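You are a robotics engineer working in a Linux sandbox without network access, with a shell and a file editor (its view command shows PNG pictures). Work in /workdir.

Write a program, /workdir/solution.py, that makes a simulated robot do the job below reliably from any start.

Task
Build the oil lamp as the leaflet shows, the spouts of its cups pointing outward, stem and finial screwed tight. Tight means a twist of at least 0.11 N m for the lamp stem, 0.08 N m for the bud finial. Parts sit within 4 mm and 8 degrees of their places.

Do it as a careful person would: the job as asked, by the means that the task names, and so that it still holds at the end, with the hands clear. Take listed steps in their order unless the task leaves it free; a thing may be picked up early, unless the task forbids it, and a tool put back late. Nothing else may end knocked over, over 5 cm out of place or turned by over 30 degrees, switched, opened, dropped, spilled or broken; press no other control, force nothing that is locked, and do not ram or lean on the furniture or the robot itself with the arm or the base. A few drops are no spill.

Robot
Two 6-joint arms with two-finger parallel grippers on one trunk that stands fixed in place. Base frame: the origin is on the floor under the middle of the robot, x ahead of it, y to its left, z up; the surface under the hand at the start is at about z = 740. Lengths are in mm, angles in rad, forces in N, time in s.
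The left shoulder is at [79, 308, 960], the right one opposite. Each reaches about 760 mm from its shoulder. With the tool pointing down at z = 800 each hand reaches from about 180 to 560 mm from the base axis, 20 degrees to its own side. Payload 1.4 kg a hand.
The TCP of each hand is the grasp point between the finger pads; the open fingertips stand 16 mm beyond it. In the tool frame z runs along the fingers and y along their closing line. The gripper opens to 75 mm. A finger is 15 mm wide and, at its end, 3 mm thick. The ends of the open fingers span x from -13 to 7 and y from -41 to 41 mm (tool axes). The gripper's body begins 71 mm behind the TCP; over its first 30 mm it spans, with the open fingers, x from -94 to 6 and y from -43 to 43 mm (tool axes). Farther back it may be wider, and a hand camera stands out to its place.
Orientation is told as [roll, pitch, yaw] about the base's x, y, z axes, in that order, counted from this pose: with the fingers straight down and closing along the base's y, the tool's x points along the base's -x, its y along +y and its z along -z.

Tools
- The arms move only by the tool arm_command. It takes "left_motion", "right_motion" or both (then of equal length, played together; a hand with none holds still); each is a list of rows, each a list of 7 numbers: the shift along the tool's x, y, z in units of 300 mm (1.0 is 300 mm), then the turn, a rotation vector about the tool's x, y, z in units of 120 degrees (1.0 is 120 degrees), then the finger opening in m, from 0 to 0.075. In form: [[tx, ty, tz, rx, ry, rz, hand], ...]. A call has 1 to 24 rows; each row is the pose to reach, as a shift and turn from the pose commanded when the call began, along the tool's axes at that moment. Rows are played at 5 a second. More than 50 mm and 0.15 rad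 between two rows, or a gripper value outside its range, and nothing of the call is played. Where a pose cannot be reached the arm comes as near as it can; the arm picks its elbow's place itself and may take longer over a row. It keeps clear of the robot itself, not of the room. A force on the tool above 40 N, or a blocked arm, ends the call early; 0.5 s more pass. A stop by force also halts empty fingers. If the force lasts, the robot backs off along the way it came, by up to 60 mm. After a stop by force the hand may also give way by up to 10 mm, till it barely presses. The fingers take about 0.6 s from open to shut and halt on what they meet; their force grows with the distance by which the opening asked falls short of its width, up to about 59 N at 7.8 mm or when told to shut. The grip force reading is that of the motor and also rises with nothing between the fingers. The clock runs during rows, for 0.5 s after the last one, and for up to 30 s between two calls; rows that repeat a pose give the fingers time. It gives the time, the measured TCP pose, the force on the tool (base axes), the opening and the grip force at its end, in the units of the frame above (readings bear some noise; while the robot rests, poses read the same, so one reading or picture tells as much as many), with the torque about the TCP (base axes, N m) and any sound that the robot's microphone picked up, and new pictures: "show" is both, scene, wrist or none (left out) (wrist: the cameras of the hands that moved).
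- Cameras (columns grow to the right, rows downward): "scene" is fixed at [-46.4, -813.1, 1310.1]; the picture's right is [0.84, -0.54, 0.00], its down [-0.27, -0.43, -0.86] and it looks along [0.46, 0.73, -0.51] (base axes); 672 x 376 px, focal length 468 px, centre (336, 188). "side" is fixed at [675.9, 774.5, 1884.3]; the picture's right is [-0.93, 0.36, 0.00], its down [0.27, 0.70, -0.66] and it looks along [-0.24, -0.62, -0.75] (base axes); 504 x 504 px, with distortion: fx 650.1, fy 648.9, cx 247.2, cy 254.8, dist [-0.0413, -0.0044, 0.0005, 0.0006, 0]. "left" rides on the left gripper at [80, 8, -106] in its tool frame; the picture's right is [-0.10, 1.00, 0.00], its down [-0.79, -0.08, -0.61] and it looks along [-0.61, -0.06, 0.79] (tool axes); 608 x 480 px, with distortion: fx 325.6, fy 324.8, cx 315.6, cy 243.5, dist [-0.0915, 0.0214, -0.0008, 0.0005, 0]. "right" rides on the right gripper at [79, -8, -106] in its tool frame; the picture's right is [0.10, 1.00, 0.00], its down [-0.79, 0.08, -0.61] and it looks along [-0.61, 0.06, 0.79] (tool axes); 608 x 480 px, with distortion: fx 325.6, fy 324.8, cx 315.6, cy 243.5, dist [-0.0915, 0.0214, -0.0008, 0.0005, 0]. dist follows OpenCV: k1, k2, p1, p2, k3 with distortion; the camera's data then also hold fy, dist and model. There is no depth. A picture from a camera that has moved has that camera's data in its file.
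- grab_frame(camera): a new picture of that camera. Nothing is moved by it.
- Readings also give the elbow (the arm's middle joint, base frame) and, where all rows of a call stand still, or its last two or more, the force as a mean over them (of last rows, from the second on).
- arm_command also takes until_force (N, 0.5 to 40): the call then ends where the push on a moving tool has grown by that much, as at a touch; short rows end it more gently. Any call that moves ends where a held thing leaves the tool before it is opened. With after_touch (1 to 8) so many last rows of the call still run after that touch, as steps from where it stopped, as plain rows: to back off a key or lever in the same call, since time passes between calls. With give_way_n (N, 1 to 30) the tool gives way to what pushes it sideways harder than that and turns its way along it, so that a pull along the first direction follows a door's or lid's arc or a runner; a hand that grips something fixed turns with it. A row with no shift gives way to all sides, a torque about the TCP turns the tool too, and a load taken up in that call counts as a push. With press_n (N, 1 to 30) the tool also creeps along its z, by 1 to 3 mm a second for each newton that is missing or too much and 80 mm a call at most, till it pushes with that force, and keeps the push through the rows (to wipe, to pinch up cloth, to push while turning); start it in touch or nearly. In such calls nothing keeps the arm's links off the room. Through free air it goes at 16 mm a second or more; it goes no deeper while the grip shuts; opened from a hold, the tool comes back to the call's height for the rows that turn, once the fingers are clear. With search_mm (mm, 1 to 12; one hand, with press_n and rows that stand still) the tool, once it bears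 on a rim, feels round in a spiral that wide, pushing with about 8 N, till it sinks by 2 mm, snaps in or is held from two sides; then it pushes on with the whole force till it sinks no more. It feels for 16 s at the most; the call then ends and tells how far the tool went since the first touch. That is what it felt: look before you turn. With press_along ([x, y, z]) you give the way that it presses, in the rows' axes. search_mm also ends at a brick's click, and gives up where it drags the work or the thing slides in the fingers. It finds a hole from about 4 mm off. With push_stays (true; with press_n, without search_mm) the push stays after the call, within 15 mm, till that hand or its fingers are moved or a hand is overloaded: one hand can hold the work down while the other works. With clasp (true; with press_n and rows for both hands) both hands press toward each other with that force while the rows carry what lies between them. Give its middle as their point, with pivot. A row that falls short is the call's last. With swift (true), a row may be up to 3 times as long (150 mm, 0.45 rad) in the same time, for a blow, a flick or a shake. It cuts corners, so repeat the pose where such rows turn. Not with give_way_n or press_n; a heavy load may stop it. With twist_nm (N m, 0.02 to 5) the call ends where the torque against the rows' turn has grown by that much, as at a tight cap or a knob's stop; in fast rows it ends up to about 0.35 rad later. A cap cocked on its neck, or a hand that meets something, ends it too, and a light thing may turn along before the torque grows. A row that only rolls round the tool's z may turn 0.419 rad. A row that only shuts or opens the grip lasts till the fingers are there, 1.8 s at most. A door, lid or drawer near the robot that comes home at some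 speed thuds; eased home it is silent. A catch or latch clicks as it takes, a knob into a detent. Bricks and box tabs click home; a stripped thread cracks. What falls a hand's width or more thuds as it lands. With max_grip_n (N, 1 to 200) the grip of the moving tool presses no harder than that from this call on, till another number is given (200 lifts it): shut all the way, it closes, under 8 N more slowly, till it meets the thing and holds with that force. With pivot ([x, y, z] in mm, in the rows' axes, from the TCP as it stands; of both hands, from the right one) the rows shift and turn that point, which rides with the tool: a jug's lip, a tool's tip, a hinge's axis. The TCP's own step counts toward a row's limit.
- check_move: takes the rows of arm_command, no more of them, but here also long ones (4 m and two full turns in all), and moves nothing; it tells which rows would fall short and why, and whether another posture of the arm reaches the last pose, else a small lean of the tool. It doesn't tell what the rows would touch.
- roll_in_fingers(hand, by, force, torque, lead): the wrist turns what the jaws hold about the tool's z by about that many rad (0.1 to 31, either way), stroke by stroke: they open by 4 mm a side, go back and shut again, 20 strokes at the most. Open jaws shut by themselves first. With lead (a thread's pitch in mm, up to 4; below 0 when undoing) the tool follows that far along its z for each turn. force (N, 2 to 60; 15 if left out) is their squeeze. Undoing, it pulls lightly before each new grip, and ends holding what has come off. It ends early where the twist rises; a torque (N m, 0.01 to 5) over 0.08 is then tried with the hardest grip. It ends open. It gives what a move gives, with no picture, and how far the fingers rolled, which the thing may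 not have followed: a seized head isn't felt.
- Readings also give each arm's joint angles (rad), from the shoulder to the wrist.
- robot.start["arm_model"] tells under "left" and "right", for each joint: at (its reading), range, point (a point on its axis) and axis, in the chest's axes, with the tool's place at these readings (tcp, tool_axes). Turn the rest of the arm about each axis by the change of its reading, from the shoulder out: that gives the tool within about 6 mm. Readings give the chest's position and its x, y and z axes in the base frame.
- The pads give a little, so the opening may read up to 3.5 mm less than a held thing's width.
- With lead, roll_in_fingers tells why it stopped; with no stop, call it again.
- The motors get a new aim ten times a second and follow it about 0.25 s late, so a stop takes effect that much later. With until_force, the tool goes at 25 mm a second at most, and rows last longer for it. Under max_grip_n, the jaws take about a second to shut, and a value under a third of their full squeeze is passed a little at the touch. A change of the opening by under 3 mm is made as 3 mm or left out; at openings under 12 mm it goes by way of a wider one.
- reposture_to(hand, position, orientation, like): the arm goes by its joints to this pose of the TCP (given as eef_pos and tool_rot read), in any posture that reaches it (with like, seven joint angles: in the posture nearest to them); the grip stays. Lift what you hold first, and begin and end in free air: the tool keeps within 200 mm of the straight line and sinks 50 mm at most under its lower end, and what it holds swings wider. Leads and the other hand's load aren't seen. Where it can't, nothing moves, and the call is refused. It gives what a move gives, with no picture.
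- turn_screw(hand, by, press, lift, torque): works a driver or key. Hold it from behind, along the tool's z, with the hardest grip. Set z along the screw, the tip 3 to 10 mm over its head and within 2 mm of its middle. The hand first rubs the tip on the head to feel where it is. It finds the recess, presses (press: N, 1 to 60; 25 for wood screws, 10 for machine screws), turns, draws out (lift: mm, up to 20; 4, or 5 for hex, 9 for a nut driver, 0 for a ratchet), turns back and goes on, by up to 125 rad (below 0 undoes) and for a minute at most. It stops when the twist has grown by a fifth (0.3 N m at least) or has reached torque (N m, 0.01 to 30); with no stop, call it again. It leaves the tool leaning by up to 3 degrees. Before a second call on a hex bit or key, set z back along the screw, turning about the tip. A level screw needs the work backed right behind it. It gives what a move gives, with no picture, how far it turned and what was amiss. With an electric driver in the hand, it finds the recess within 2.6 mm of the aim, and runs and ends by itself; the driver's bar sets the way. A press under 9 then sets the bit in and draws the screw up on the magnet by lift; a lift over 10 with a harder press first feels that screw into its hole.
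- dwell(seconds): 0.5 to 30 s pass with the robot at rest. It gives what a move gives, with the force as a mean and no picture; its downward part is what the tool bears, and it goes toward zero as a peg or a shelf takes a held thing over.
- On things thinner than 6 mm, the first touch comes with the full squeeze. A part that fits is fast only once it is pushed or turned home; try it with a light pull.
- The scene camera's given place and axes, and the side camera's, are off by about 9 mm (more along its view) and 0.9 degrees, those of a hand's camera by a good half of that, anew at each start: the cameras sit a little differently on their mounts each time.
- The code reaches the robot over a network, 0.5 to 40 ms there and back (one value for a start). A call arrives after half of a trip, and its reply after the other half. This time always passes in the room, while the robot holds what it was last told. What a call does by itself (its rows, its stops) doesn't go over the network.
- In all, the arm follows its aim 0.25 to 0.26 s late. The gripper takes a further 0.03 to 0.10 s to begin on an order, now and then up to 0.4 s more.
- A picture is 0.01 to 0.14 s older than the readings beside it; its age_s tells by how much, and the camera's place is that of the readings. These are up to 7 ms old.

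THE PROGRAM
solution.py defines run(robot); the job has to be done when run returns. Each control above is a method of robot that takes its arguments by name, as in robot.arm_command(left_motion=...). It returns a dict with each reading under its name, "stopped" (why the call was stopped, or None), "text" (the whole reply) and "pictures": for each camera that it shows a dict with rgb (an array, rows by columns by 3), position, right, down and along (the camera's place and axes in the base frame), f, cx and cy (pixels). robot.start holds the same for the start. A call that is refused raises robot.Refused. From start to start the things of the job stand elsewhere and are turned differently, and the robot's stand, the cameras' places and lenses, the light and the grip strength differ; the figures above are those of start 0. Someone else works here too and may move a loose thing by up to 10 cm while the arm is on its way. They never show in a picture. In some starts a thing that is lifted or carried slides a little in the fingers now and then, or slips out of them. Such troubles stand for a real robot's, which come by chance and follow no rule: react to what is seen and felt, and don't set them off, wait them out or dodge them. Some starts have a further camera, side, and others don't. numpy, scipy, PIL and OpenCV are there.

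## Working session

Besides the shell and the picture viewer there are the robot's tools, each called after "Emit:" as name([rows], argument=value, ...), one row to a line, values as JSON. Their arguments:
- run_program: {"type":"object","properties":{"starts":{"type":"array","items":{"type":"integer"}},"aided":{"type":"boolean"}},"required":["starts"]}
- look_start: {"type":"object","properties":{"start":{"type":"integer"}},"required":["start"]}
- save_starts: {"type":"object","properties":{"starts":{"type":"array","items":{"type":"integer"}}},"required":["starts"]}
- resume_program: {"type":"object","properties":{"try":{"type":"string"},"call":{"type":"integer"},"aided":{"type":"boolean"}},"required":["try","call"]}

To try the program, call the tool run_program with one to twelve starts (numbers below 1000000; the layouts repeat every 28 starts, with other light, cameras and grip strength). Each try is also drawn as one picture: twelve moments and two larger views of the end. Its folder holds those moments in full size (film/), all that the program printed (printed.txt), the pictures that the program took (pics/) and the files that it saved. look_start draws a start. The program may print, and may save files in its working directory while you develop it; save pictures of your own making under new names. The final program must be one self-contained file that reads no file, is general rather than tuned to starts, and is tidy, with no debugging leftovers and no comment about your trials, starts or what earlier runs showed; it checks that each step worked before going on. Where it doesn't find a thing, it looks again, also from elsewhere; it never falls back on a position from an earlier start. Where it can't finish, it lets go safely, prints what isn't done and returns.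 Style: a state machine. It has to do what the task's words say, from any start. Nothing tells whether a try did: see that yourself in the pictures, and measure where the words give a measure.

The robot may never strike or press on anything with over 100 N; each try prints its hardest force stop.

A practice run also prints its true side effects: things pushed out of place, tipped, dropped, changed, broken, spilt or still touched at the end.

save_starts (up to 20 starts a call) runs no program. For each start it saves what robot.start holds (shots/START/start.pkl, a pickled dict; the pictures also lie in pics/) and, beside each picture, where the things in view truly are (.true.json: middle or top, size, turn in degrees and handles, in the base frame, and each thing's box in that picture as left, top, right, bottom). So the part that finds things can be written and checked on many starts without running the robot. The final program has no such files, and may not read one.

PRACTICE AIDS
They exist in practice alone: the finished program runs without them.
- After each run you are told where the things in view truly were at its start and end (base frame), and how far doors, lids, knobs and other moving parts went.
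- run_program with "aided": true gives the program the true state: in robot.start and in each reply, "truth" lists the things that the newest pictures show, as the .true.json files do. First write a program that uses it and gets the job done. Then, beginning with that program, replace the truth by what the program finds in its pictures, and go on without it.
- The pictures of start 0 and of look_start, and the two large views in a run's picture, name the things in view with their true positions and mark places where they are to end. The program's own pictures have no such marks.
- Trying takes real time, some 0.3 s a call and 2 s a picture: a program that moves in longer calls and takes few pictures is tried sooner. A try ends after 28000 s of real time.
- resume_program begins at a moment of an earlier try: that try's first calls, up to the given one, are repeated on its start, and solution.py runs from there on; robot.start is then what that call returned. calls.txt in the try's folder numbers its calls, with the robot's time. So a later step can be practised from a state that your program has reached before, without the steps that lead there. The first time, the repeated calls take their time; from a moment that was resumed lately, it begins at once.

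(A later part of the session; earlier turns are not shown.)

```bash
cd /workdir && cat src/27_kinds.py src/30_vision.py
```

```text
DOWN = np.diag([-1.0, 1.0, -1.0, 1.0])
ROLLS = np.arange(-180, 180, 15) * DEG


def hold(point, pitch, beyond):
    """Tool pose in a part's frame, leaning toward -x, with the fingertips so far beyond the point.

    The camera is on the tool's lower side where the pitch (in degrees) is above 0, else on its upper side.
    """
    return shift(point) @ spin(np.pi * (pitch < 0)) @ turn(-pitch * DEG * Y) @ DOWN @ shift(1.5, 0, beyond - 16)


def holds_above(point, drop, pitches):
    """Holds whose lowest fingertip corner stays that far under the point."""
    return [(hold(point, p, min(drop, (drop - 6.3 * abs(np.sin(p * DEG))) / np.cos(p * DEG))), (p / 25) ** 2)
            for p in pitches]


def holds_across(point, pitches):
    """Holds that serve only to stand a part up or to lay it elsewhere."""
    return [(hold(point, side * p, 6.5), np.inf) for p in pitches for side in (1, -1)]


class Kind:
    """A kind of part, with the holds that the fingers can take on it and what each costs when it is fitted.

    Rolls are the turns of a hold round the part's axis, with their costs; without them the part
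    is round. Lying is its lean when it has fallen over.
    """

    def __init__(self, name, shape, width, holds, rolls=None, lying=None, count=1):
        self.name, self.shape, self.width, self.lying, self.count = name, shape, width, lying, count
        self.holds, self.hold_costs = map(np.array, zip(*holds))
        self.round = rolls is None
        self.rolls, self.roll_costs = (ROLLS, 0 * ROLLS) if self.round else map(np.array, rolls)
        self.grasps = spin(self.rolls)[None] @ self.holds[:, None]
        self.balls = np.insert(thinned(shape.skin, 10), 3, 4, axis=1)

    def resting(self, turns, spots):
        """Poses with these turns in which the part's middle is over the spots and it touches their level."""
        lowest = (turns[..., 2, :3] @ self.shape.points.T).min(-1)
        middle = apply(turns, self.shape.centre)
        return shift(spots - middle * [1, 1, 0] - lowest[..., None] * Z) @ turns


PITCHES = (0, 5, 10, 15, 20, 25, 30, 38)
BASES = Kind("base", BASE, 60, holds_above((0, 0, 70), 8, PITCHES))
ARMS = Kind("arm", ARM, 8.2, holds_above((5.5, 0, 6), 4.5, PITCHES), ([0.0], [0.0]), count=5)
COLLARS = Kind("collar", COLLAR, 25, holds_above((0, 0, 14), 7.5, PITCHES + (-15,)))
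DISHES = Kind("dish", DISH, 18.3, holds_above((0, 0, 18), 11, PITCHES + (-15,)))
CUPS = Kind("cup", CUP, 42, holds_above((0, 0, 24), 11, PITCHES + (-15, -30, -38)) + holds_across((0, 0, 23), (48, 65, 90)),
            (ROLLS, 0.3 * np.sin(ROLLS) ** 2 + 8 * np.sin(ROLLS) ** 8), lying=62 * DEG, count=5)
ACROSS = (42, 45, 48, 70, 90, 110)
STEMS = Kind("stem", STEM, 23.6, holds_above((0, 0, 29), 10, (0, 8, 16)) + holds_across((0, 0, 29), ACROSS),
             lying=92.7 * DEG)
FINIALS = Kind("finial", FINIAL, 22, holds_above((0, 0, 17), 13, (0, 8, 16)) + holds_across((0, 0, 21), ACROSS),
               lying=90 * DEG)
LOOSE_KINDS = (COLLARS, STEMS, CUPS, DISHES, FINIALS, ARMS)


def gripper_balls(opening):
    """Balls (x, y, z, radius) that fill the gripper, its camera and the wrist."""
    balls = []
    for z in (14, 8, 1, -8, -19, -32, -47, -58):
        _, front, back, thick, relief = (np.interp(z, FINGER[:, 0], column) for column in FINGER.T)
        radius = max(thick / 2, 2)
        count = int((front - back) / (2 * radius + 4)) + 1
        for x, r in np.linspace([front - radius, radius], [back + min(radius, 4), min(radius, 4)], count + 1):
            balls += [(x, side * (opening / 2 + relief + r), z, r) for side in (1, -1)]
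    balls += [(x, y, -87, 20) for x in (-76, -44, -12) for y in (-36, 0, 36)]
    balls += [(-44, 0, -125, 36), (-44, 0, -180, 38), (-44, 0, -235, 50), (15, 0, -120, 14), (48, 0, -120, 14),
              (87, 0, -116, 21)]
    return np.array(balls)

# ---------------------------------------------------------------------------------------------
# Matching meshes to pictures
# ---------------------------------------------------------------------------------------------

Fit = namedtuple("Fit", "pose score information count")


class View:
    """A picture with its camera model and the camera's pose."""

    def __init__(self, picture, pose=None):
        self.rgb = picture["rgb"]
        self.size = np.array(self.rgb.shape[1::-1])
        self.focal = np.array([picture["f"], picture.get("fy", picture["f"])])
        self.middle = np.array([picture["cx"], picture["cy"]]) - 0.5
        self.dist = np.array(picture.get("dist", np.zeros(5)), float)
        axes = Rotation.from_matrix(np.c_[picture["right"], picture["down"], picture["along"]])
        self.given = frame(axes.as_matrix(), picture["position"])
        self.pose = self.given if pose is None else pose
        self.blockers = []
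        self.last_row = self.size[1]
        colour = self.rgb.astype(np.float32)
        soft = cv2.GaussianBlur(colour, (0, 0), 0.7)
        self.yellow = np.log((soft[..., 1] + 10) / (soft[..., 2] + 10))
        self.glare = np.clip((soft[..., :2].min(2) - 205) / 30, 0, 1)
        yellow = np.minimum(self.yellow + 0.5 * self.glare, 0.5)
        self.features = np.dstack([cv2.GaussianBlur(16 * np.sqrt(colour + 8), (0, 0), 0.7), 130 * yellow])

    def pixels(self, local):
        """Pixels of points given in the camera's frame."""
        depth = np.maximum(local[..., 2], 1)
        x, y = local[..., 0] / depth, local[..., 1] / depth
        k1, k2, p1, p2, k3 = self.dist
        r = np.minimum(x * x + y * y, 4)
        gain = 1 + r * (k1 + r * (k2 + r * k3))
        return np.stack([x * gain + 2 * p1 * x * y + p2 * (r + 2 * x * x),
                         y * gain + 2 * p2 * x * y + p1 * (r + 2 * y * y)], -1) * self.focal + self.middle

    def project(self, points):
        return self.pixels(apply(inv(self.pose), points))

    def inside(self, pixels, margin=4):
        return (pixels > margin).all(-1) & (pixels < [self.size[0] - 1 - margin, self.last_row - 1 - margin]).all(-1)

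    def on_plane(self, pixels, z):
        """Where the rays through these pixels meet a level plane."""
        matrix = np.r_[np.c_[np.diag(self.focal), self.middle], [Z]]
        flat = cv2.undistortPoints(np.array(pixels, float).reshape(-1, 1, 2), matrix, self.dist)[:, 0]
        rays = np.c_[flat, np.ones(len(flat))] @ self.pose[:3, :3].T
        return self.pose[:3, 3] + rays * (z - self.pose[2, 3]) / np.minimum(rays[:, 2:], -0.02)


class Contour:
    """The edges that a view should show of a shape, or of a rigid group of (shape, pose), and those it does show."""

    def __init__(self, view, body, pose, others=(), spacing=3):
        self.view, self.local = view, inv(view.pose) @ pose
        members = [(body, np.eye(4))] if isinstance(body, Shape) else body
        eye = inv(self.local)[:3, 3]
        outlines = [(place, *shape.outline(apply(inv(place), eye), spacing / view.focal[0])) for shape, place in members]
        points = np.concatenate([apply(place, points) for place, points, _, _ in outlines])
        along = np.concatenate([along @ place[:3, :3].T for place, _, along, _ in outlines])
        outward = np.concatenate([outward @ place[:3, :3].T for place, _, _, outward in outlines])
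        seen = apply(self.local, points)
        keep = (seen[:, 2] > 20) & view.inside(view.pixels(seen))
        for shape, place in [*members, *((other, inv(pose) @ place) for other, place in [*view.blockers, *others])]:
            back = inv(place)
            keep[keep] = ~shape.hides(apply(back, eye), apply(back, points[keep]))
        if len(members) == 1: self.src = (members[0][0].src[0][keep], members[0][0].src[1][keep])  #DEV
        self.points, self.seen = points[keep], seen[keep]
        self.pixels = view.pixels(self.seen)
        self.normals = unit(self.motion(along[keep])) @ [[0, -1], [1, 0]]
        side = (self.motion(outward[keep]) * self.normals).sum(1)
        self.normals[side < 0] *= -1
        self.rim = (side != 0) & members[0][0].brass

    def __len__(self):
        return len(self.points)

    def motion(self, directions):
        return (self.view.pixels(self.seen + 0.01 * directions @ self.local[:3, :3].T) - self.pixels) / 0.01

    def jacobian(self):
        """Pixels across the edge for each unit of a small step of the shape."""
        slide = np.stack([(self.motion(axis) * self.normals).sum(1) for axis in (X, Y, Z)], 1)
        return np.c_[slide, np.cross(self.points, slide)]

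    def edges(self, reach):
        """Offsets and weights of the picture's edges across the contour; brass ending counts most."""
        offsets = np.arange(-reach - 0.5, reach + 0.75, 0.5)
        grid = self.pixels[:, None] + offsets[:, None] * self.normals[:, None]
        sideways = (self.normals @ [[0, 1], [-1, 0]])[:, None]
        values = sum(cv2.remap(self.view.features, (grid + k * sideways).astype(np.float32), None,
                               cv2.INTER_LINEAR, borderMode=cv2.BORDER_REPLICATE) for k in (-1.2, 0, 1.2)) / 3
        slope = values[:, 2:] - values[:, :-2]
        fading = np.maximum(-slope[..., 3], 0) * self.rim[:, None]
        strength = np.hypot(norm(slope[..., :3]), fading)
        a, b, c, fading = strength[:, :-2], strength[:, 1:-1], strength[:, 2:], fading[:, 1:-1]
        peak = (b > a) & (b >= c)
        offsets = offsets[2:-2] + 0.25 * peak * (a - c) / np.minimum(a - 2 * b + c, -1e-6)
        plain = np.where(self.rim[:, None], 0.6, 1)
        weights = peak * b * b / (b * b + 100) * (plain + (1 - plain) * fading ** 2 / (fading ** 2 + 64))
        best = np.argsort(-weights, 1)[:, :max(4, int(0.8 * reach))]
        return np.take_along_axis(offsets, best, 1), np.take_along_axis(weights, best, 1)


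def nearest_edges(offsets, weights, guess, blur):
    """Expected offset of each contour point, and how far it can be trusted."""
    likely = weights * np.exp(-0.5 * ((offsets - guess[:, None]) / blur) ** 2)
    total = likely.sum(1)
    trust = total / (total + 0.15) * np.minimum(2 * likely.max(1) + 0.2, 1)
    return (likely * offsets).sum(1) / (total + 1e-9), 0.3 * trust / blur ** 2


def agreement(offsets, weights, guess=0, blur=0.8):
    return (weights * np.exp(-0.5 * ((offsets - np.reshape(guess, (-1, 1))) / blur) ** 2)).max(1)


def search(contour, modes):
    """Best mix of the modes for a contour, by a swarm that narrows step by step."""
    effect = contour.jacobian() @ modes
    reach = float(np.clip(np.ceil(2.5 * norm(effect).max()), 5, 45))
    offsets, weights = (part.astype(np.float32) for part in contour.edges(reach))
    grid = np.arange(-reach, reach + 0.1, 0.25, dtype=np.float32)
    rows = np.arange(len(effect), dtype=np.int32) * len(grid)
    size = modes.shape[1]
    shake = np.linalg.cholesky(np.linalg.inv(effect.T @ effect / len(effect) + 4 * np.eye(size)))
    swarm = RNG.normal(size=(min(3000, 40 * 3 ** size), size))
    for blur, keep, children in ((2.0, 80, 10), (1.4, 50, 10), (1.0, 25, 14), (0.8, 8, 25), (0.7, 1, 0)):
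        table = (weights[..., None] * np.exp(-0.5 * ((offsets[..., None] - grid) / blur) ** 2)).max(1)
        table[:, [0, -1]] = 0
        for spread in (0.5, 0.35):
            moved = swarm.astype(np.float32) @ effect.T.astype(np.float32)
            cells = np.clip((moved + reach) * 4 + 0.5, 0, len(grid) - 1).astype(np.int32) + rows
            merit = table.ravel()[cells].mean(1) - 0.004 * (swarm ** 2).sum(1)
            swarm = swarm[np.argsort(-merit)[:keep]]
            jitter = RNG.normal(size=(len(swarm) * children, size)) @ shake.T * blur * spread
            swarm = np.concatenate([swarm, np.repeat(swarm, children, 0) + jitter])
    return swarm[0]


def fit(view, body, guess, modes, others=(), searches=1):
    """Pose of a body near a guess, where modes (see freedom) tell how far off the guess may be."""
    mix = np.zeros(modes.shape[1])
    for attempt in range(searches):
        contour = Contour(view, body, guess @ nudge(modes @ mix), others, 4)
        if len(contour) >= 10:
            mix += search(contour, modes / 2 ** attempt) / 2 ** attempt
    for blur in (1.2, 0.9, 0.7):
        contour = Contour(view, body, guess @ nudge(modes @ mix), others)
        if len(contour) < 10:
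            return Fit(guess, 0.0, np.zeros((6, 6)), 0)
        offsets, weights = contour.edges(4)
        jacobian = contour.jacobian()
        effect, change = jacobian @ modes, np.zeros(len(mix))
        for _ in range(6):
            wanted, trust = nearest_edges(offsets, weights, effect @ change, blur)
            change = np.linalg.solve((effect.T * trust) @ effect + np.eye(len(mix)), effect.T @ (trust * wanted) - mix)
        mix += change
    score = agreement(offsets, weights, effect @ change).mean()
    return Fit(guess @ nudge(modes @ mix), score, (jacobian.T * trust) @ jacobian, len(contour))
```

```bash
cd /workdir && cat src/40_hand.py src/50_bench.py
```

```text
# ---------------------------------------------------------------------------------------------
# One arm: kinematics, calibration and moves
# ---------------------------------------------------------------------------------------------

OPEN = 75.0


class Kinematics:
    """Forward and closed-form inverse kinematics of the six moving joints."""

    def __init__(self, model, chest):
        moving = np.flatnonzero(np.diff(model["range"])[:, 0] > 0)
        self.at, self.range = np.array(model["at"])[moving], np.array(model["range"])[moving]
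        self.points, self.axes = np.array(model["point"])[moving] + chest, unit(np.array(model["axis"])[moving])
        self.home = frame(Rotation.from_matrix(np.transpose(model["tool_axes"])).as_matrix(), model["tcp"] + chest)
        along = np.linalg.lstsq(np.c_[self.axes[4], -self.axes[5]], self.points[5] - self.points[4], rcond=None)[0]
        wrist = self.points[4] + along[0] * self.axes[4]
        self.wrist = apply(inv(self.home), wrist)
        self.offset = norm((self.points[1] - self.points[0])[:2])
        self.links = norm(np.diff(np.r_[self.points[1:4], [wrist]], axis=0))
        at_home = self.angles(self.home)[0]
        self.sense = np.sign(np.diag(wrap(self.angles(self.forward(self.at + 0.02 * np.eye(6)))[0] - at_home)))
        self.zero = self.at - self.sense * at_home

    def chain(self, joints):
        """How each link has moved from home."""
        moves = [np.eye(4)]
        for point, axis, angle in zip(self.points, self.axes, (joints - self.at).T):
            moves.append(moves[-1] @ turn(np.multiply.outer(angle, axis), point))
        return moves[1:]

    def forward(self, joints):
        return self.chain(joints)[-1] @ self.home

    def jacobian(self, joints):
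        """Small step of the tool, in its own frame, for each joint's turn."""
        return step_of(inv(self.forward(joints)) @ self.forward(joints + 1e-5 * np.eye(6))).T / 1e-5

    def weight(self, joints):
        """Rough torque of gravity on each joint, in N m."""
        moves = self.chain(joints)
        middles = [self.points[0], self.points[1:3].mean(0), self.points[2:4].mean(0), self.points[4], self.points[5],
                   apply(self.home, [-40, 0, -95])]
        masses = [0, 1.5, 1.0, 0.45, 0.4, 0.7]
        return np.stack([sum(np.cross(apply(moves[k], middles[k]) - apply(moves[j], self.points[j]),
                                      -9.81e-3 * masses[k] * Z) * (moves[j][..., :3, :3] @ self.axes[j])
                             for k in range(j, 6)).sum(-1) for j in range(6)], -1)

    def angles(self, tool):
        upper, fore, short = self.links
        wrist = apply(tool, self.wrist) - [*self.points[0, :2], self.points[1, 2]]
        azimuth = heading(wrist)
        out, side = toward(azimuth), toward(azimuth + np.pi / 2)
        pitch = np.arctan2(tool[..., 2, 2], (tool[..., :3, 2] * out).sum(-1))
        far = norm(wrist[..., :2]) - self.offset - short * np.cos(pitch)
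        high = wrist[..., 2] - short * np.sin(pitch)
        span = np.hypot(far, high)
        elbow = np.arccos(np.clip((span ** 2 - upper ** 2 - fore ** 2) / (2 * upper * fore), -1, 1))
        shoulder = np.arctan2(high, far) + np.arctan2(fore * np.sin(elbow), upper + fore * np.cos(elbow))
        top = np.multiply.outer(np.cos(pitch), Z) - np.sin(pitch)[..., None] * out
        roll = np.arctan2((top * tool[..., :3, 1]).sum(-1), -(top * tool[..., :3, 0]).sum(-1))
        swing = np.arcsin(np.clip((tool[..., :3, 2] * side).sum(-1), -1, 1))
        return np.stack([azimuth, shoulder, elbow, wrap(shoulder - elbow - pitch), swing, roll], -1), upper + fore - span

    def inverse(self, tool):
        """Joints for a tool pose, and how far they stay from their limits (below 0: out of reach)."""
        angles, slack = self.angles(tool)
        joints = self.zero + self.sense * angles
        room = np.minimum(joints - self.range[:, 0], self.range[:, 1] - joints).min(-1)
        return joints, np.minimum(room, slack / 100)


class Interrupted(Exception):
    """A step did not go as planned."""


class Hand:
    """An arm with its gripper and camera. Poses are true ones, as far as the calibration knows."""

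    DRAG = np.array([0.007, 0.018, 0.014, 0.013, 0.010, 0.012])

    def __init__(self, robot, name):
        self.robot, self.name, self.reply = robot, name, robot.start
        self.kinematics = Kinematics(robot.start["arm_model"][name], np.array(robot.start["chest position"]))
        self.shoulder = self.kinematics.points[0] * [1, 1, 0]
        self.given_mount = inv(self.read_pose()) @ View(robot.start["pictures"][name]).given
        self.errors = np.zeros(16)
        self.aim = self.joints
        self.synced = False
        self.asked = OPEN
        self.part, self.held = None, None

    # Calibration: joint zeros (6), the camera's seat (6) and the sag of joints 2 to 5 (4).

    def deviation(self, joints, errors=None):
        errors = self.errors if errors is None else errors
        return errors[:6] + np.r_[0, errors[12:], 0] * self.kinematics.weight(joints)

    def mount(self, errors=None):
        return self.given_mount @ nudge((self.errors if errors is None else errors)[6:12])

    def tool_at(self, joints, errors=None):
        return self.kinematics.forward(joints + self.deviation(joints, errors))

    def joints_for(self, tool):
        joints, room = self.kinematics.inverse(tool)
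        joints = joints - self.deviation(joints)
        limits = self.kinematics.range
        return joints, np.minimum(room, np.minimum(joints - limits[:, 0], limits[:, 1] - joints).min(-1))

    def strain(self, tools):
        """Cost of tool poses near the joints' limits or the robot's stand; infinite beyond them."""
        room = self.joints_for(tools)[1]
        balls = apply(tools, [[0, 0, 0], [-20, 0, -45], [-44, 0, -90], [-44, 0, -166], [-44, 0, -230], [87, 0, -116]])
        over = balls[..., [0, 2]] - [174, 880]
        stand = norm(np.maximum(over, 0)) + np.minimum(over.max(-1), 0)
        shoulder = np.hypot(norm((balls - self.shoulder)[..., :2]), np.maximum(balls[..., 2] - 993, 0)) - 70
        gap = (np.minimum(stand, shoulder) - [7, 35, 50, 24, 5, -8]).min(-1)
        cost = np.maximum(1 - room / 0.25, 0) ** 2 + 2 * np.maximum(1 - gap / 35, 0) ** 2
        return np.where((room > 0.03) & (gap > 0), cost, np.inf)

    # Readings

    def reading(self, what):
        return self.reply[f"{self.name}_{what}"]

    def read_pose(self):
        return frame(Rotation.from_euler("xyz", self.reading("tool_rot")).as_matrix(), self.reading("eef_pos")) @ DOWN

    @property
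    def joints(self):
        return self.kinematics.inverse(self.read_pose())[0]

    @property
    def tool(self):
        return self.tool_at(self.joints)

    def look(self):
        return self.view_of(self.robot.grab_frame(camera=self.name)["pictures"][self.name])

    def view_of(self, picture):
        view = View(picture)
        view.joints = self.kinematics.inverse(view.given @ inv(self.given_mount))[0]
        view.opening, view.last_row = self.reading("opening"), 345
        self.locate(view)
        return view

    def locate(self, view):
        view.tool = self.tool_at(view.joints)
        view.pose = view.tool @ self.mount()
        view.blockers = [(finger_shape(view.opening), view.tool)]

    # Moves

    def command(self, steps, **options):
        """Plays small steps (n x 6) from the commanded pose."""
        rows = np.c_[steps / np.repeat([300, 120 * DEG], 3), np.full(len(steps), self.asked / 1000)]
        self.reply = self.robot.arm_command(**{self.name + "_motion": rows.tolist()}, **options)
        trouble = self.reply["stopped"] or next((key for key in self.reply if "out of reach" in key), None)
        if trouble or set(options) - {"max_grip_n"}:
            self.synced = False
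        return trouble

    def sync(self):
        """Makes the commanded pose known again; needs free air."""
        if not self.synced:
            pose = self.read_pose()
            self.aim = self.joints
            self.reply = self.robot.reposture_to(
                hand=self.name, position=pose[:3, 3].tolist(),
                orientation=Rotation.from_matrix((pose @ DOWN)[:3, :3]).as_euler("xyz").tolist(),
                like=list(self.reading("joint angles")))
            self.synced = True

    def play(self, aims, hold=1):
        """Leads the motors through these joint angles."""
        aims = np.r_[aims, np.tile(aims[-1], (hold, 1))]
        for first in range(0, len(aims), 24):
            part = aims[first:first + 24]
            trouble = self.command(step_of(inv(self.kinematics.forward(self.aim)) @ self.kinematics.forward(part)))
            self.aim = part[-1] if not trouble else self.joints
            if trouble:
                raise Interrupted(trouble)

    def follow(self, path, pace=40.0, hold=1):
        """Runs along joint angles, with the aim ahead of each joint by what its friction takes."""
        path = np.r_[[self.joints], path]
        lead, aims = self.aim - path[0], [self.aim]
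        for before, after in zip(path, path[1:]):
            lead = np.clip(lead + 4 * (after - before), -self.DRAG, self.DRAG)
            goal = np.clip(after + lead, *(self.kinematics.range + [0.01, -0.01]).T)
            between = np.linspace(aims[-1], goal, 9)
            poses = self.kinematics.forward(between)
            steps = step_of(inv(poses[:-1]) @ poses[1:])
            count = 8 * max(norm(steps[:, :3]).max() / pace, norm(steps[:, 3:]).max() / 0.14)
            aims += list(np.linspace(aims[-1], goal, int(count) + 2)[1:])
        self.play(np.array(aims[1:]), hold)
        with open("moves.pkl", "ab") as f: __import__("pickle").dump((self.name, path, np.array(aims), self.joints, hold, self.part and self.part.kind.name), f)  #DEV

    def line(self, tool, pace=15.0, hold=1):
        """Moves the tool straight to a pose."""
        start = self.tool
        step = step_of(inv(start) @ tool)
        count = int(max(norm(step[:3]) / pace, norm(step[3:]) / 0.12)) + 1
        joints, room = self.joints_for(start @ nudge(np.linspace(0, 1, count + 1)[1:, None] * step))
        if room.min() < -0.005:
            raise Interrupted("out of reach")
        self.follow(joints, 45.0, hold)

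    def grip(self, opening, **options):
        self.asked = float(np.clip(opening, 0, OPEN))
        self.command(np.zeros((2, 6)), **options)
        return self.reading("opening")


def calibrate(hands, sightings, fingers, places):
    """Fits the hands' errors and the base's places (x, y, turn) to what the cameras saw.

    A sighting is (hand, place's index, joints, base in the camera's frame, whitening matrix);
    fingers holds (hand, tool in the camera's frame, whitening matrix).
    """
    spread = np.r_[np.array([0.7, 1, 1, 1.2, 1, 3]) * DEG, 4, 4, 6, [0.5 * DEG] * 3, np.array([0.05, 0.1, 0.3, 0.3]) * DEG]
    seen = [[np.array(column) for column in zip(*(s[1:] for s in sightings if s[0] is hand))] for hand in hands]

    def misfit(values):
        errors, spots = values[:16 * len(hands)].reshape(-1, 16) * spread, values[16 * len(hands):].reshape(-1, 3)
        bases = shift(np.c_[spots[:, :2], np.full(len(spots), BOARD)]) @ spin(spots[:, 2])
        parts = [values[:16 * len(hands)]]
        for hand, error, data in zip(hands, errors, seen):
            parts += [white @ step_of(inv(local) @ inv(hand.mount(error))) for who, local, white in fingers if who is hand]
            if data:
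                index, joints, local, white = data
                off = step_of(inv(local) @ inv(hand.tool_at(joints, error) @ hand.mount(error)) @ bases[index])
                off = (white @ off[..., None])[..., 0]
                parts.append((off / (1 + (norm(off)[:, None] / 5) ** 2) ** 0.25).ravel())
        return np.concatenate(parts)

    start = np.r_[np.ravel([hand.errors / spread for hand in hands]), np.ravel(places)]
    values = least_squares(misfit, start, x_scale="jac", max_nfev=8).x
    for hand, errors in zip(hands, values[:16 * len(hands)].reshape(-1, 16)):
        hand.errors = errors * spread
    return list(values[16 * len(hands):].reshape(-1, 3))


def whitening(information, slack):
    """Matrix that scales a fit's error to unit size, allowing for slack (modes) besides the picture's noise."""
    covariance = np.linalg.inv(information + 1e-6 * np.eye(6)) * 4 + slack @ slack.T
    return np.linalg.cholesky(np.linalg.inv(covariance)).T



# ---------------------------------------------------------------------------------------------
# What stands where, and how a hand keeps clear of it
# ---------------------------------------------------------------------------------------------

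BOARD_HALF = np.array([160.0, 370.0])
RACK = Shape([block(-13, 13, 101, 0, 36)], brass=False), shift(0, 250, 0)
RACK_SEATS = [shift(-1, 166 + 42 * k, 36) @ turn(2 * DEG * Y) for k in range(5)]


class Part:
    """A part with its pose: in the base frame while it is loose, in the lamp's once it is fitted."""

    def __init__(self, kind, pose):
        self.kind, self.pose = kind, pose

    @property
    def middle(self):
        return apply(self.pose, self.kind.shape.centre)


class Bench:
    """The board, the lamp, the loose parts and whatever else is in the way."""

    def __init__(self):
        self.board = None
        self.lamp = None
        self.fitted, self.loose = [], []
        self.clutter = np.zeros((0, 3))

    def on_board(self, points, margin=0):
        return (abs(apply(inv(self.board), points)[..., :2]) < BOARD_HALF - margin).all(-1)

    def floor(self, points):
        return np.where(self.on_board(points, -2), BOARD, TABLE)

    def lamp_shapes(self):
        return [(BASE, self.lamp.pose)] + [(part.kind.shape, self.lamp.pose @ part.pose) for part in self.fitted]

    def obstacles(self, *without):
        shapes = [(RACK[0], self.board @ RACK[1])] + ([] if self.lamp in without else self.lamp_shapes())
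        shapes += [(part.kind.shape, part.pose) for part in self.loose if part not in without]
        return Obstacles(np.concatenate([self.clutter] + [apply(pose, shape.skin) for shape, pose in shapes]), self.floor)


class Obstacles:
    def __init__(self, points, floor):
        self.tree, self.floor, self.top = cKDTree(points), floor, points[:, 2].max()

    def clearance(self, poses, balls, enough=25):
        """Least gap between balls that ride with each pose and anything else."""
        centres = apply(poses.reshape(-1, 4, 4), balls[:, :3])
        gaps = centres[..., 2] - self.floor(centres)
        for group in (balls[:, 3] < 12, balls[:, 3] >= 12):
            if group.any():
                near = self.tree.query(centres[:, group], distance_upper_bound=balls[group, 3].max() + enough)[0]
                gaps[:, group] = np.minimum(gaps[:, group], near)
        return np.minimum((gaps - balls[:, 3]).min(1), enough).reshape(poses.shape[:-2])


def hand_balls(hand):
    """Balls that fill a hand and the part that it holds."""
    balls = gripper_balls(hand.reading("opening") if hand.part else max(hand.asked, hand.reading("opening")))
    if hand.part:
        load = hand.part.kind.balls
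        balls = np.r_[balls, np.c_[apply(hand.held, load[:, :3]), load[:, 3]]]
    return balls


def effort(hand, tools, opening, obstacles, lift=30):
    """Cost of working at these tool poses, which are reached from behind and left upward."""
    shape, tools = tools.shape[:-2], tools.reshape(-1, 4, 4)
    costs = np.where((abs(tools[:, 2, 1]) < 0.2) & (tools[:, 2, 2] < -0.5), 0.0, np.inf)
    balls = gripper_balls(opening)
    for poses, weight in ((tools, 1), (tools @ shift(0, 0, -40), 0.3), (shift(0, 0, lift) @ tools, 0.3)):
        left = np.isfinite(costs)
        if left.any():
            costs[left] += weight * hand.strain(poses[left])
    for poses, group, wanted in ((tools, balls[:, 2] < -10, 12), (tools, balls[:, 2] >= -10, 3),
                                 (tools @ shift(0, 0, -30), slice(None), 8)):
        left = np.isfinite(costs)
        if left.any():
            gaps = obstacles.clearance(poses[left], balls[group], wanted)
            costs[left] += np.where(gaps > -3, 2 * (1 - gaps / wanted) ** 2, np.inf)
    return costs.reshape(shape)


def route(hand, goal, obstacles):
    """Joint angles that lead to a tool pose round the obstacles, by way of raised and drawn-in poses."""
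    balls = hand_balls(hand)
    ends = np.array([hand.tool, goal])

    def ways(pose):
        inward = unit((hand.shoulder - pose[:3, 3]) * [1, 1, 0])
        poses = shift(np.array([up * Z + back * inward for up in (0, 25, 55, 100, 150, 210)
                                for back in (0, 50, 110, 180, -60)])) @ pose
        return hand.joints_for(poses[np.r_[True, np.isfinite(hand.strain(poses[1:]))]])[0]

    def length(a, b):
        return norm((a - b) * [400, 400, 300, 150, 100, 30])

    leaving, coming = ways(ends[0]), ways(ends[1])
    at_ends = obstacles.clearance(ends, balls)

    @functools.cache
    def free(a, b, margin):
        tools = hand.tool_at(np.linspace(a, b, int(length(np.array(a), b) / 12) + 3))
        away = norm(apply(tools, balls[::12, :3])[:, None] - apply(ends, balls[::12, :3])).max(-1)
        wanted = np.minimum(margin, (at_ends - 2 + 0.25 * away).min(1))
        return (np.isfinite(hand.strain(tools)) | (away.min(1) < 25)).all() and (
            obstacles.clearance(tools, balls) >= wanted).all()

    total = length(leaving[0], leaving)[:, None] + length(leaving[:, None], coming) + length(coming, coming[0])
    for margin in (22, 12):
        for i, j in zip(*np.unravel_index(np.argsort(total, None, kind="stable"), total.shape)):
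            start, first, second, end = map(tuple, (leaving[0], leaving[i], coming[j], coming[0]))
            if free(start, first, margin) and free(second, end, margin) and free(first, second, margin):
                return np.array([first] * (2 * int(i > 0)) + [second] * (2 * int(j > 0)) + [end])
    raise Interrupted("no free way for the arm")
```

```bash
cd /workdir && cat src/60_handling.py src/70_fitting.py
```

```text
# ---------------------------------------------------------------------------------------------
# Picking up and setting down
# ---------------------------------------------------------------------------------------------

PLAY = 14.0
DETOUR = 2.0
SEEN = 0.4
DIRECTIONS = spin(ROLLS[::2])


class Handling:
    """Both hands at the bench. One works at a time, while the other waits at its side."""

    def __init__(self, robot):
        self.hands = [Hand(robot, "left"), Hand(robot, "right")]
        self.bench = Bench()
        self.away = set()
        self.site = None

    def travel(self, hand, tool, hold=1):
        for other in self.hands:
            if other is not hand:
                self.park(other)
        self.away.discard(hand)
        hand.sync()
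        hand.follow(route(hand, tool, self.bench.obstacles()), hold=hold)
        self.check_grip(hand)

    def park(self, hand):
        if hand not in self.away:
            side = np.sign(hand.shoulder[1])
            hand.sync()
            pose = shift(hand.shoulder + [130, 215 * side, 1000]) @ spin(side * 55 * DEG) @ DOWN
            hand.follow(route(hand, pose, self.bench.obstacles()), hold=0)
            self.away.add(hand)

    def check_grip(self, hand):
        if hand.part and hand.reading("opening") < 0.5 * hand.part.kind.width:
            part, hand.part = hand.part, None
            raise Interrupted(f"the {part.kind.name} slipped out of the fingers")

    def shapes_besides(self, part):
        shapes = [] if part is self.bench.lamp else self.bench.lamp_shapes()
        return shapes + [(other.kind.shape, other.pose) for other in self.bench.loose
                         if other is not part and norm(other.middle - part.middle) < 110]

    def refind(self, view, part, doubt):
        """Corrects a loose part's pose from a view, where it is no more than about doubt mm off."""
        kind = part.kind
        axes = shift(kind.shape.centre) @ frame(part.pose[:3, :3].T)
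        modes = freedom([doubt, doubt, min(doubt, 2.5)], [0.015, 0.015, 0.02 * doubt], axes)
        found = fit(view, kind.shape, part.pose, modes, self.shapes_besides(part), 2)
        note("refind", view, [(kind.shape, found.pose)], kind.name, found.score, found.count, step_of(inv(part.pose) @ found.pose))  #DEV
        if found.score < SEEN:
            raise Interrupted(f"the {kind.name} is not where it was")
        part.pose = found.pose

    def take(self, hand, part, grasp):
        """Closes the fingers on a part, after a look at it from close by."""
        kind = part.kind
        hand.asked = min(kind.width + PLAY + 12, OPEN)
        self.travel(hand, part.pose @ grasp @ shift(0, 0, -42), hold=2)
        self.refind(hand.look(), part, 4)
        hand.asked = min(kind.width + PLAY, OPEN)
        hand.line(part.pose @ grasp @ shift(0, 0, -18), 12, hold=2)
        self.refind(hand.look(), part, 1.5)
        hand.line(part.pose @ grasp, 6, hold=2)
        note("at grasp", None, [], step_of(inv(part.pose @ grasp) @ hand.tool), hand.reading("contact_force"))  #DEV
        opening = hand.grip(0)
        note("grip", None, [], opening)  #DEV
        if not kind.width - 5 < opening < kind.width + 9:
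            hand.grip(kind.width + PLAY)
            hand.line(hand.tool @ shift(0, 0, -40))
            raise Interrupted(f"the fingers missed the {kind.name}")
        held = inv(hand.tool) @ part.pose
        hand.part, hand.held = part, shift(0, -apply(held, grasp[:3, 3])[1], 0) @ held

    def lift(self, hand):
        """Takes up what the fingers have closed on, and looks how it sits in them."""
        self.bench.loose.remove(hand.part)
        hand.line(shift(0, 0, 32) @ hand.tool, 8, hold=2)
        self.check_grip(hand)
        self.see_held(hand, hand.look())

    def see_held(self, hand, view):
        """Finds how the part sits in the fingers, even if it has slid."""
        part = hand.part
        part.pose, pad = view.tool @ hand.held, inv(hand.held) @ shift(0, 0, 8)
        others = self.shapes_besides(part)
        found = fit(view, part.kind.shape, part.pose, freedom([1.5, 0.7, 1.5], [0.02, 0.04, 0.03], pad), others, 2)
        wide = fit(view, part.kind.shape, part.pose, freedom([4, 1, 4], [0.04, 0.2, 0.06], pad), others, 3)
        found = wide if wide.score > found.score + 0.04 else found
        note("held", view, [(part.kind.shape, found.pose)], found.score, wide.score, found.count, step_of(inv(part.pose @ pad) @ found.pose @ pad))  #DEV
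        hand.held = inv(view.tool) @ found.pose
        return found.score

    def let_go(self, hand, back=42):
        width = hand.reading("opening")
        hand.part = None
        hand.grip(width + PLAY + 2)
        hand.line(hand.tool @ shift(0, 0, -back), 10, hold=2)

    def pick_efforts(self, part):
        """Cost of each hand, hold and roll for taking up a part."""
        kind, obstacles = part.kind, self.bench.obstacles(part)
        return np.array([effort(hand, part.pose @ kind.grasps, min(kind.width + PLAY, OPEN), obstacles) + kind.roll_costs
                         for hand in self.hands])

    def free_spots(self, kind, obstacles):
        """Places on the board with room for an upright part, away from where the lamp is built."""
        size = norm(kind.shape.points[:, :2]).max()
        spots = apply(self.bench.board, np.mgrid[-150:151:10, -360:361:10, :1].reshape(3, -1).T)
        spots = spots[self.bench.on_board(spots, size + 8) & (self.site.distance(spots) > size)]
        room = obstacles.tree.query(spots + 12 * Z)[0] - size
        return thinned(spots[np.argsort(-room)[:(room > 16).sum()]], 50)

    def crowding(self, kind, poses, obstacles):
        """Cost of resting poses that leave little room round the part."""
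        points = apply(poses, kind.balls[::2, :3])
        room = obstacles.tree.query(points, distance_upper_bound=40)[0].min(-1)
        fits = (room > 14) & (self.bench.on_board(points, 6) & (self.site.distance(points) > -10)).all(-1)
        return np.where(fits, 0.3 * (1 - np.minimum(room, 40) / 40), np.inf)

    def roadmap(self, part, fitting):
        """Values of resting poses and of holds, given what each hand and hold costs in fitting the part.

        Gives the poses (spot, upright or lying, direction), the cost that is left from each, and
        the cost left for each hand and hold where the part is set down at least once more.
        """
        kind, obstacles = part.kind, self.bench.obstacles(part)
        leans = turn(np.multiply.outer([0.0] + [kind.lying] * bool(kind.lying), Y))
        poses = kind.resting(DIRECTIONS[None] @ leans[:, None], self.free_spots(kind, obstacles)[:, None, None])
        costs = np.stack([effort(hand, poses[..., None, :, :] @ kind.holds, kind.width + PLAY, obstacles)
                          for hand in self.hands], -2)
        costs[:, 0] = costs[:, 0].min(1, keepdims=True)
        crowding = self.crowding(kind, poses, obstacles)
        onward = np.full(fitting.shape, np.inf)
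        for _ in range(4):
            left = crowding + (costs + np.minimum(fitting, onward)).min((-1, -2))
            onward = DETOUR + (costs + left[..., None, None]).min((0, 1, 2), initial=np.inf)
        return poses, left, onward

    def set_down(self, hand, fitting):
        """Puts the held part where it serves best for what is still to be done with it."""
        part, kind, obstacles = hand.part, hand.part.kind, self.bench.obstacles()
        poses, left, _ = self.roadmap(part, fitting)
        turns = frame(poses[..., None, :3, :3]) @ spin(np.array([0.5, -0.5]) * np.pi - heading(inv(hand.held)[:3, 1]))
        poses = kind.resting(turns, apply(poses, kind.shape.centre)[..., None, :] * [1, 1, 0] + BOARD * Z)
        tools = poses @ inv(hand.held)
        costs = effort(hand, tools, kind.width + PLAY, obstacles) + np.minimum(left, 20)[..., None]
        costs += self.crowding(kind, poses, obstacles)
        costs += norm(tools[..., :3, 3] - hand.tool[:3, 3]) / 2000
        if not np.isfinite(costs).any():
            raise Interrupted(f"no room to set the {kind.name} down")
        best = np.unravel_index(costs.argmin(), costs.shape)
        pose = poses[best]
        note("set down", None, [], kind.name, hand.name, pose[:3, 3], lean_of(pose) / DEG, costs[best], left[best[:-1]], len(poses))  #DEV
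        self.travel(hand, shift(0, 0, 28) @ tools[best])
        self.see_held(hand, hand.look())
        pose = kind.resting(frame(pose[:3, :3]), apply(pose, kind.shape.centre) * [1, 1, 0] + BOARD * Z)
        hand.line(shift(0, 0, -5) @ pose @ inv(hand.held), 5, hold=3)
        self.check_grip(hand)
        part.pose = hand.tool @ hand.held
        note("down", None, [], step_of(inv(pose) @ part.pose), hand.reading("contact_force"))  #DEV
        self.bench.loose.append(part)
        self.let_go(hand)
        self.refind(hand.look(), part, 3)

    def fetch(self, kind, seats):
        """Gets a part into a hand that can bring it to one of the seats, setting it down on the way if need be."""
        for _ in range(7):
            obstacles = self.bench.obstacles()
            tools = seats[:, None, None] @ kind.grasps
            fitting = np.array([effort(hand, tools, kind.width + PLAY, obstacles).min(0) for hand in self.hands])
            fitting = (fitting.min(-1, keepdims=True) if kind.round else fitting) + kind.hold_costs[:, None]
            parts = [part for part in self.bench.loose if part.kind is kind]
            if not parts:
                raise Interrupted(f"no {kind.name} is known")
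            picks = np.array([self.pick_efforts(part) for part in parts])
            direct, costs = True, picks + fitting
            if costs.min() > DETOUR and kind is not ARMS:
                onward = self.roadmap(parts[picks.min((1, 2, 3)).argmin()], fitting.min(-1))[2]
                if (picks + onward[..., None]).min() < costs.min():
                    direct, costs = False, picks + onward[..., None]
            if not np.isfinite(costs.min()):
                raise Interrupted(f"no hand can take the {kind.name}")
            which, side, *grasp = np.unravel_index(costs.argmin(), costs.shape)
            hand = self.hands[side]
            note("fetch", None, [], kind.name, parts[which].middle, hand.name, grasp, direct, costs.min(), picks[which, side][tuple(grasp)])  #DEV
            self.take(hand, parts[which], kind.grasps[tuple(grasp)])
            self.lift(hand)
            if direct:
                return hand
            self.set_down(hand, fitting.min(-1))
        raise Interrupted(f"the {kind.name} could not be brought within reach")


class Site:
    """Where the lamp is built, and the way there from where its base stands."""

    def __init__(self, start, end):
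        self.start, self.end = start[:2], end[:2]

    def distance(self, points):
        """How far points lie outside the room that the lamp needs."""
        way = self.end - self.start
        along = np.clip((points[..., :2] - self.start) @ way / (way @ way + 1e-6), 0, 1)
        beside = norm(points[..., :2] - self.start - along[..., None] * way)
        return np.minimum(beside - 72, norm(points[..., :2] - self.end) - 125)


# ---------------------------------------------------------------------------------------------
# Fitting a held part to the lamp
# ---------------------------------------------------------------------------------------------

# A seat: the part's final pose in the lamp's frame, the point of the part that enters first,
# and how far it then still has to sink.
Seat = namedtuple("Seat", "pose tip depth")


class Fitting(Handling):
    """Lines a held part up with its seat by sight, and lowers it."""

    STICK = np.array([0.007, 0.026, 0.016, 0.0125, 0.011, 0.0125])

    def see_lamp(self, hand, view, doubt=2.0):
        lamp = self.bench.lamp
        body = [(BASE, np.eye(4))] + [(part.kind.shape, part.pose) for part in self.bench.fitted]
        others = [(hand.part.kind.shape, view.tool @ hand.held)] if hand.part and hand.part is not lamp else []
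        modes = freedom([doubt, doubt, 2], [0.005, 0.005, 0.012 * doubt], shift(0, 0, 70))
        found = fit(view, body, lamp.pose, modes, others, 1 + (doubt > 2))
        if found.score < SEEN:
            note("no lamp", view, [(shape, found.pose @ M) for shape, M in body], found.score, found.count)  #DEV
            raise Interrupted("the lamp is not where it was")
        lamp.pose = found.pose
        self.lamp_score = found.score  #DEV

    def sight(self, hand, seat, grip):
        """Looks at lamp and held part, and gives the part's pose in the seat's frame."""
        view = hand.look()
        self.see_lamp(hand, view)
        modes = freedom([0.6, 0.3, 0.6], [0.01, 0.02, 0.015], inv(grip) @ shift(0, 0, 8))
        found = fit(view, hand.part.kind.shape, view.tool @ grip, modes, self.bench.lamp_shapes())
        hand.held = inv(view.tool) @ found.pose
        local = inv(self.bench.lamp.pose @ seat.pose) @ found.pose
        note("sight", view, [(hand.part.kind.shape, found.pose)] + self.bench.lamp_shapes(), self.lamp_score, found.score, step_of(local), hand.reading("contact_force"))  #DEV
        return local

    def over(self, hand, seat, height, roll=0.0):
        """Tool pose that has the held part so high over its seat."""
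        return self.bench.lamp.pose @ seat.pose @ shift(0, 0, height) @ spin(roll) @ inv(hand.held)

    def line_up(self, hand, seat, grip):
        """Nudges the wrist joints till a turn of the shoulder alone would lead the tip into its seat.

        Gives the shoulder's turn that brings the tip to the mouth, and the turn for each further mm.
        """
        rest, extra, last = hand.joints, np.zeros(6), np.zeros(6)
        hand.play(rest[None], 0)
        for _ in range(10):
            local = self.sight(hand, seat, grip)
            tool, joints = hand.tool, hand.joints
            tip = apply(tool @ hand.held, seat.tip)
            mouth = apply(self.bench.lamp.pose @ seat.pose, seat.tip + seat.depth * Z)
            slides, turns = np.split(hand.kinematics.jacobian(joints + hand.deviation(joints)), 2)
            turns = tool[:3, :3] @ turns
            slides = tool[:3, :3] @ slides + np.cross(turns.T, tip - tool[:3, 3]).T
            twist = 0 if hand.part.kind.round else -heading(local[:3, 0])
            drop, *wrist = np.linalg.solve(np.r_[slides, turns[2:]][:, [1, 3, 4, 5]], np.r_[mouth - tip, twist])
            miss = norm((slides[:, 3:5] @ wrist[:2])[:2])
            note("  miss", None, [], (slides[:, 3:5] @ wrist[:2])[:2], twist / DEG, tip[2] - mouth[2])  #DEV
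            if miss < 0.45 and abs(twist) < 1 * DEG:
                break
            step = np.r_[0, 0, 0, wrist] * (abs(np.r_[0, 0, 0, wrist]) > [1, 1, 1, 0.0013, 0.0013, 0.008])
            extra += 0.002 * ((last * step > 0) & (abs(step) > 0.6 * abs(last))) - 0.001 * (last * step < 0)
            last, goal = step, np.r_[rest[:3], joints[3:]] + step
            hand.play(np.array([goal + np.sign(step) * (self.STICK + extra)] * 2 + [goal]), 0)
        return drop, -1 / slides[2, 1]

    def lower(self, hand, seat, roll):
        """Brings the held part from above onto its seat's mouth, and presses lightly."""
        self.travel(hand, self.over(hand, seat, seat.depth + 24, roll), hold=2)
        view = hand.look()
        self.see_lamp(hand, view, 4)
        self.see_held(hand, view)
        grip = hand.held
        hand.line(self.over(hand, seat, seat.depth + 8, roll), 5)
        drop, rate = self.line_up(hand, seat, grip)
        aims = np.tile(hand.aim, (4, 1))
        aims[:, 1] = hand.joints[1] + np.sign(rate) * np.linspace(0.015, 0.02 + abs(drop + 3 * rate), 4)
        hand.play(aims)
        return grip

    def best_roll(self, hand, seat):
        rolls = ROLLS if hand.part.kind.round else np.zeros(1)
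        tools = self.over(hand, seat, seat.depth, rolls)
        costs = effort(hand, tools, hand.part.kind.width + PLAY, self.bench.obstacles(), 24)
        costs += 0.3 * hand.joints_for(tools)[0][:, 5] ** 2
        return costs.min(), rolls[costs.argmin()]

    def insert(self, hand, seat):
        """Slides the held part home, trying anew where it comes to rest on the rim."""
        roll = self.best_roll(hand, seat)[1]
        for _ in range(5):
            grip = self.lower(hand, seat, roll)
            hand.line(self.over(hand, seat, -6, roll), 3)
            self.check_grip(hand)
            local = self.sight(hand, seat, grip)
            if apply(local, seat.tip)[2] - seat.tip[2] < 2:
                hand.line(self.over(hand, seat, 0, roll), 3)
                return
            hand.line(shift(0, 0, seat.depth + 22 - local[2, 3]) @ hand.tool, 4)
        raise Interrupted(f"the {hand.part.kind.name} does not go into its seat")

    def leave(self, hand, seat):
        """Lets go of a seated part and looks that it has stayed."""
        part = hand.part
        pose = self.bench.lamp.pose @ seat.pose
        part.pose = seat.pose
        self.bench.fitted.append(part)
        self.let_go(hand)
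        view = hand.look()
        self.see_lamp(hand, view)
        pose = self.bench.lamp.pose @ seat.pose
        others = self.bench.lamp_shapes()[:-1]
        found = fit(view, part.kind.shape, pose, freedom(1, [0.02, 0.02, 0.03]), others, 2)
        note("left", view, [(part.kind.shape, found.pose)] + others, self.lamp_score, found.score, step_of(inv(pose) @ found.pose))  #DEV
        part.pose = inv(self.bench.lamp.pose) @ found.pose
```

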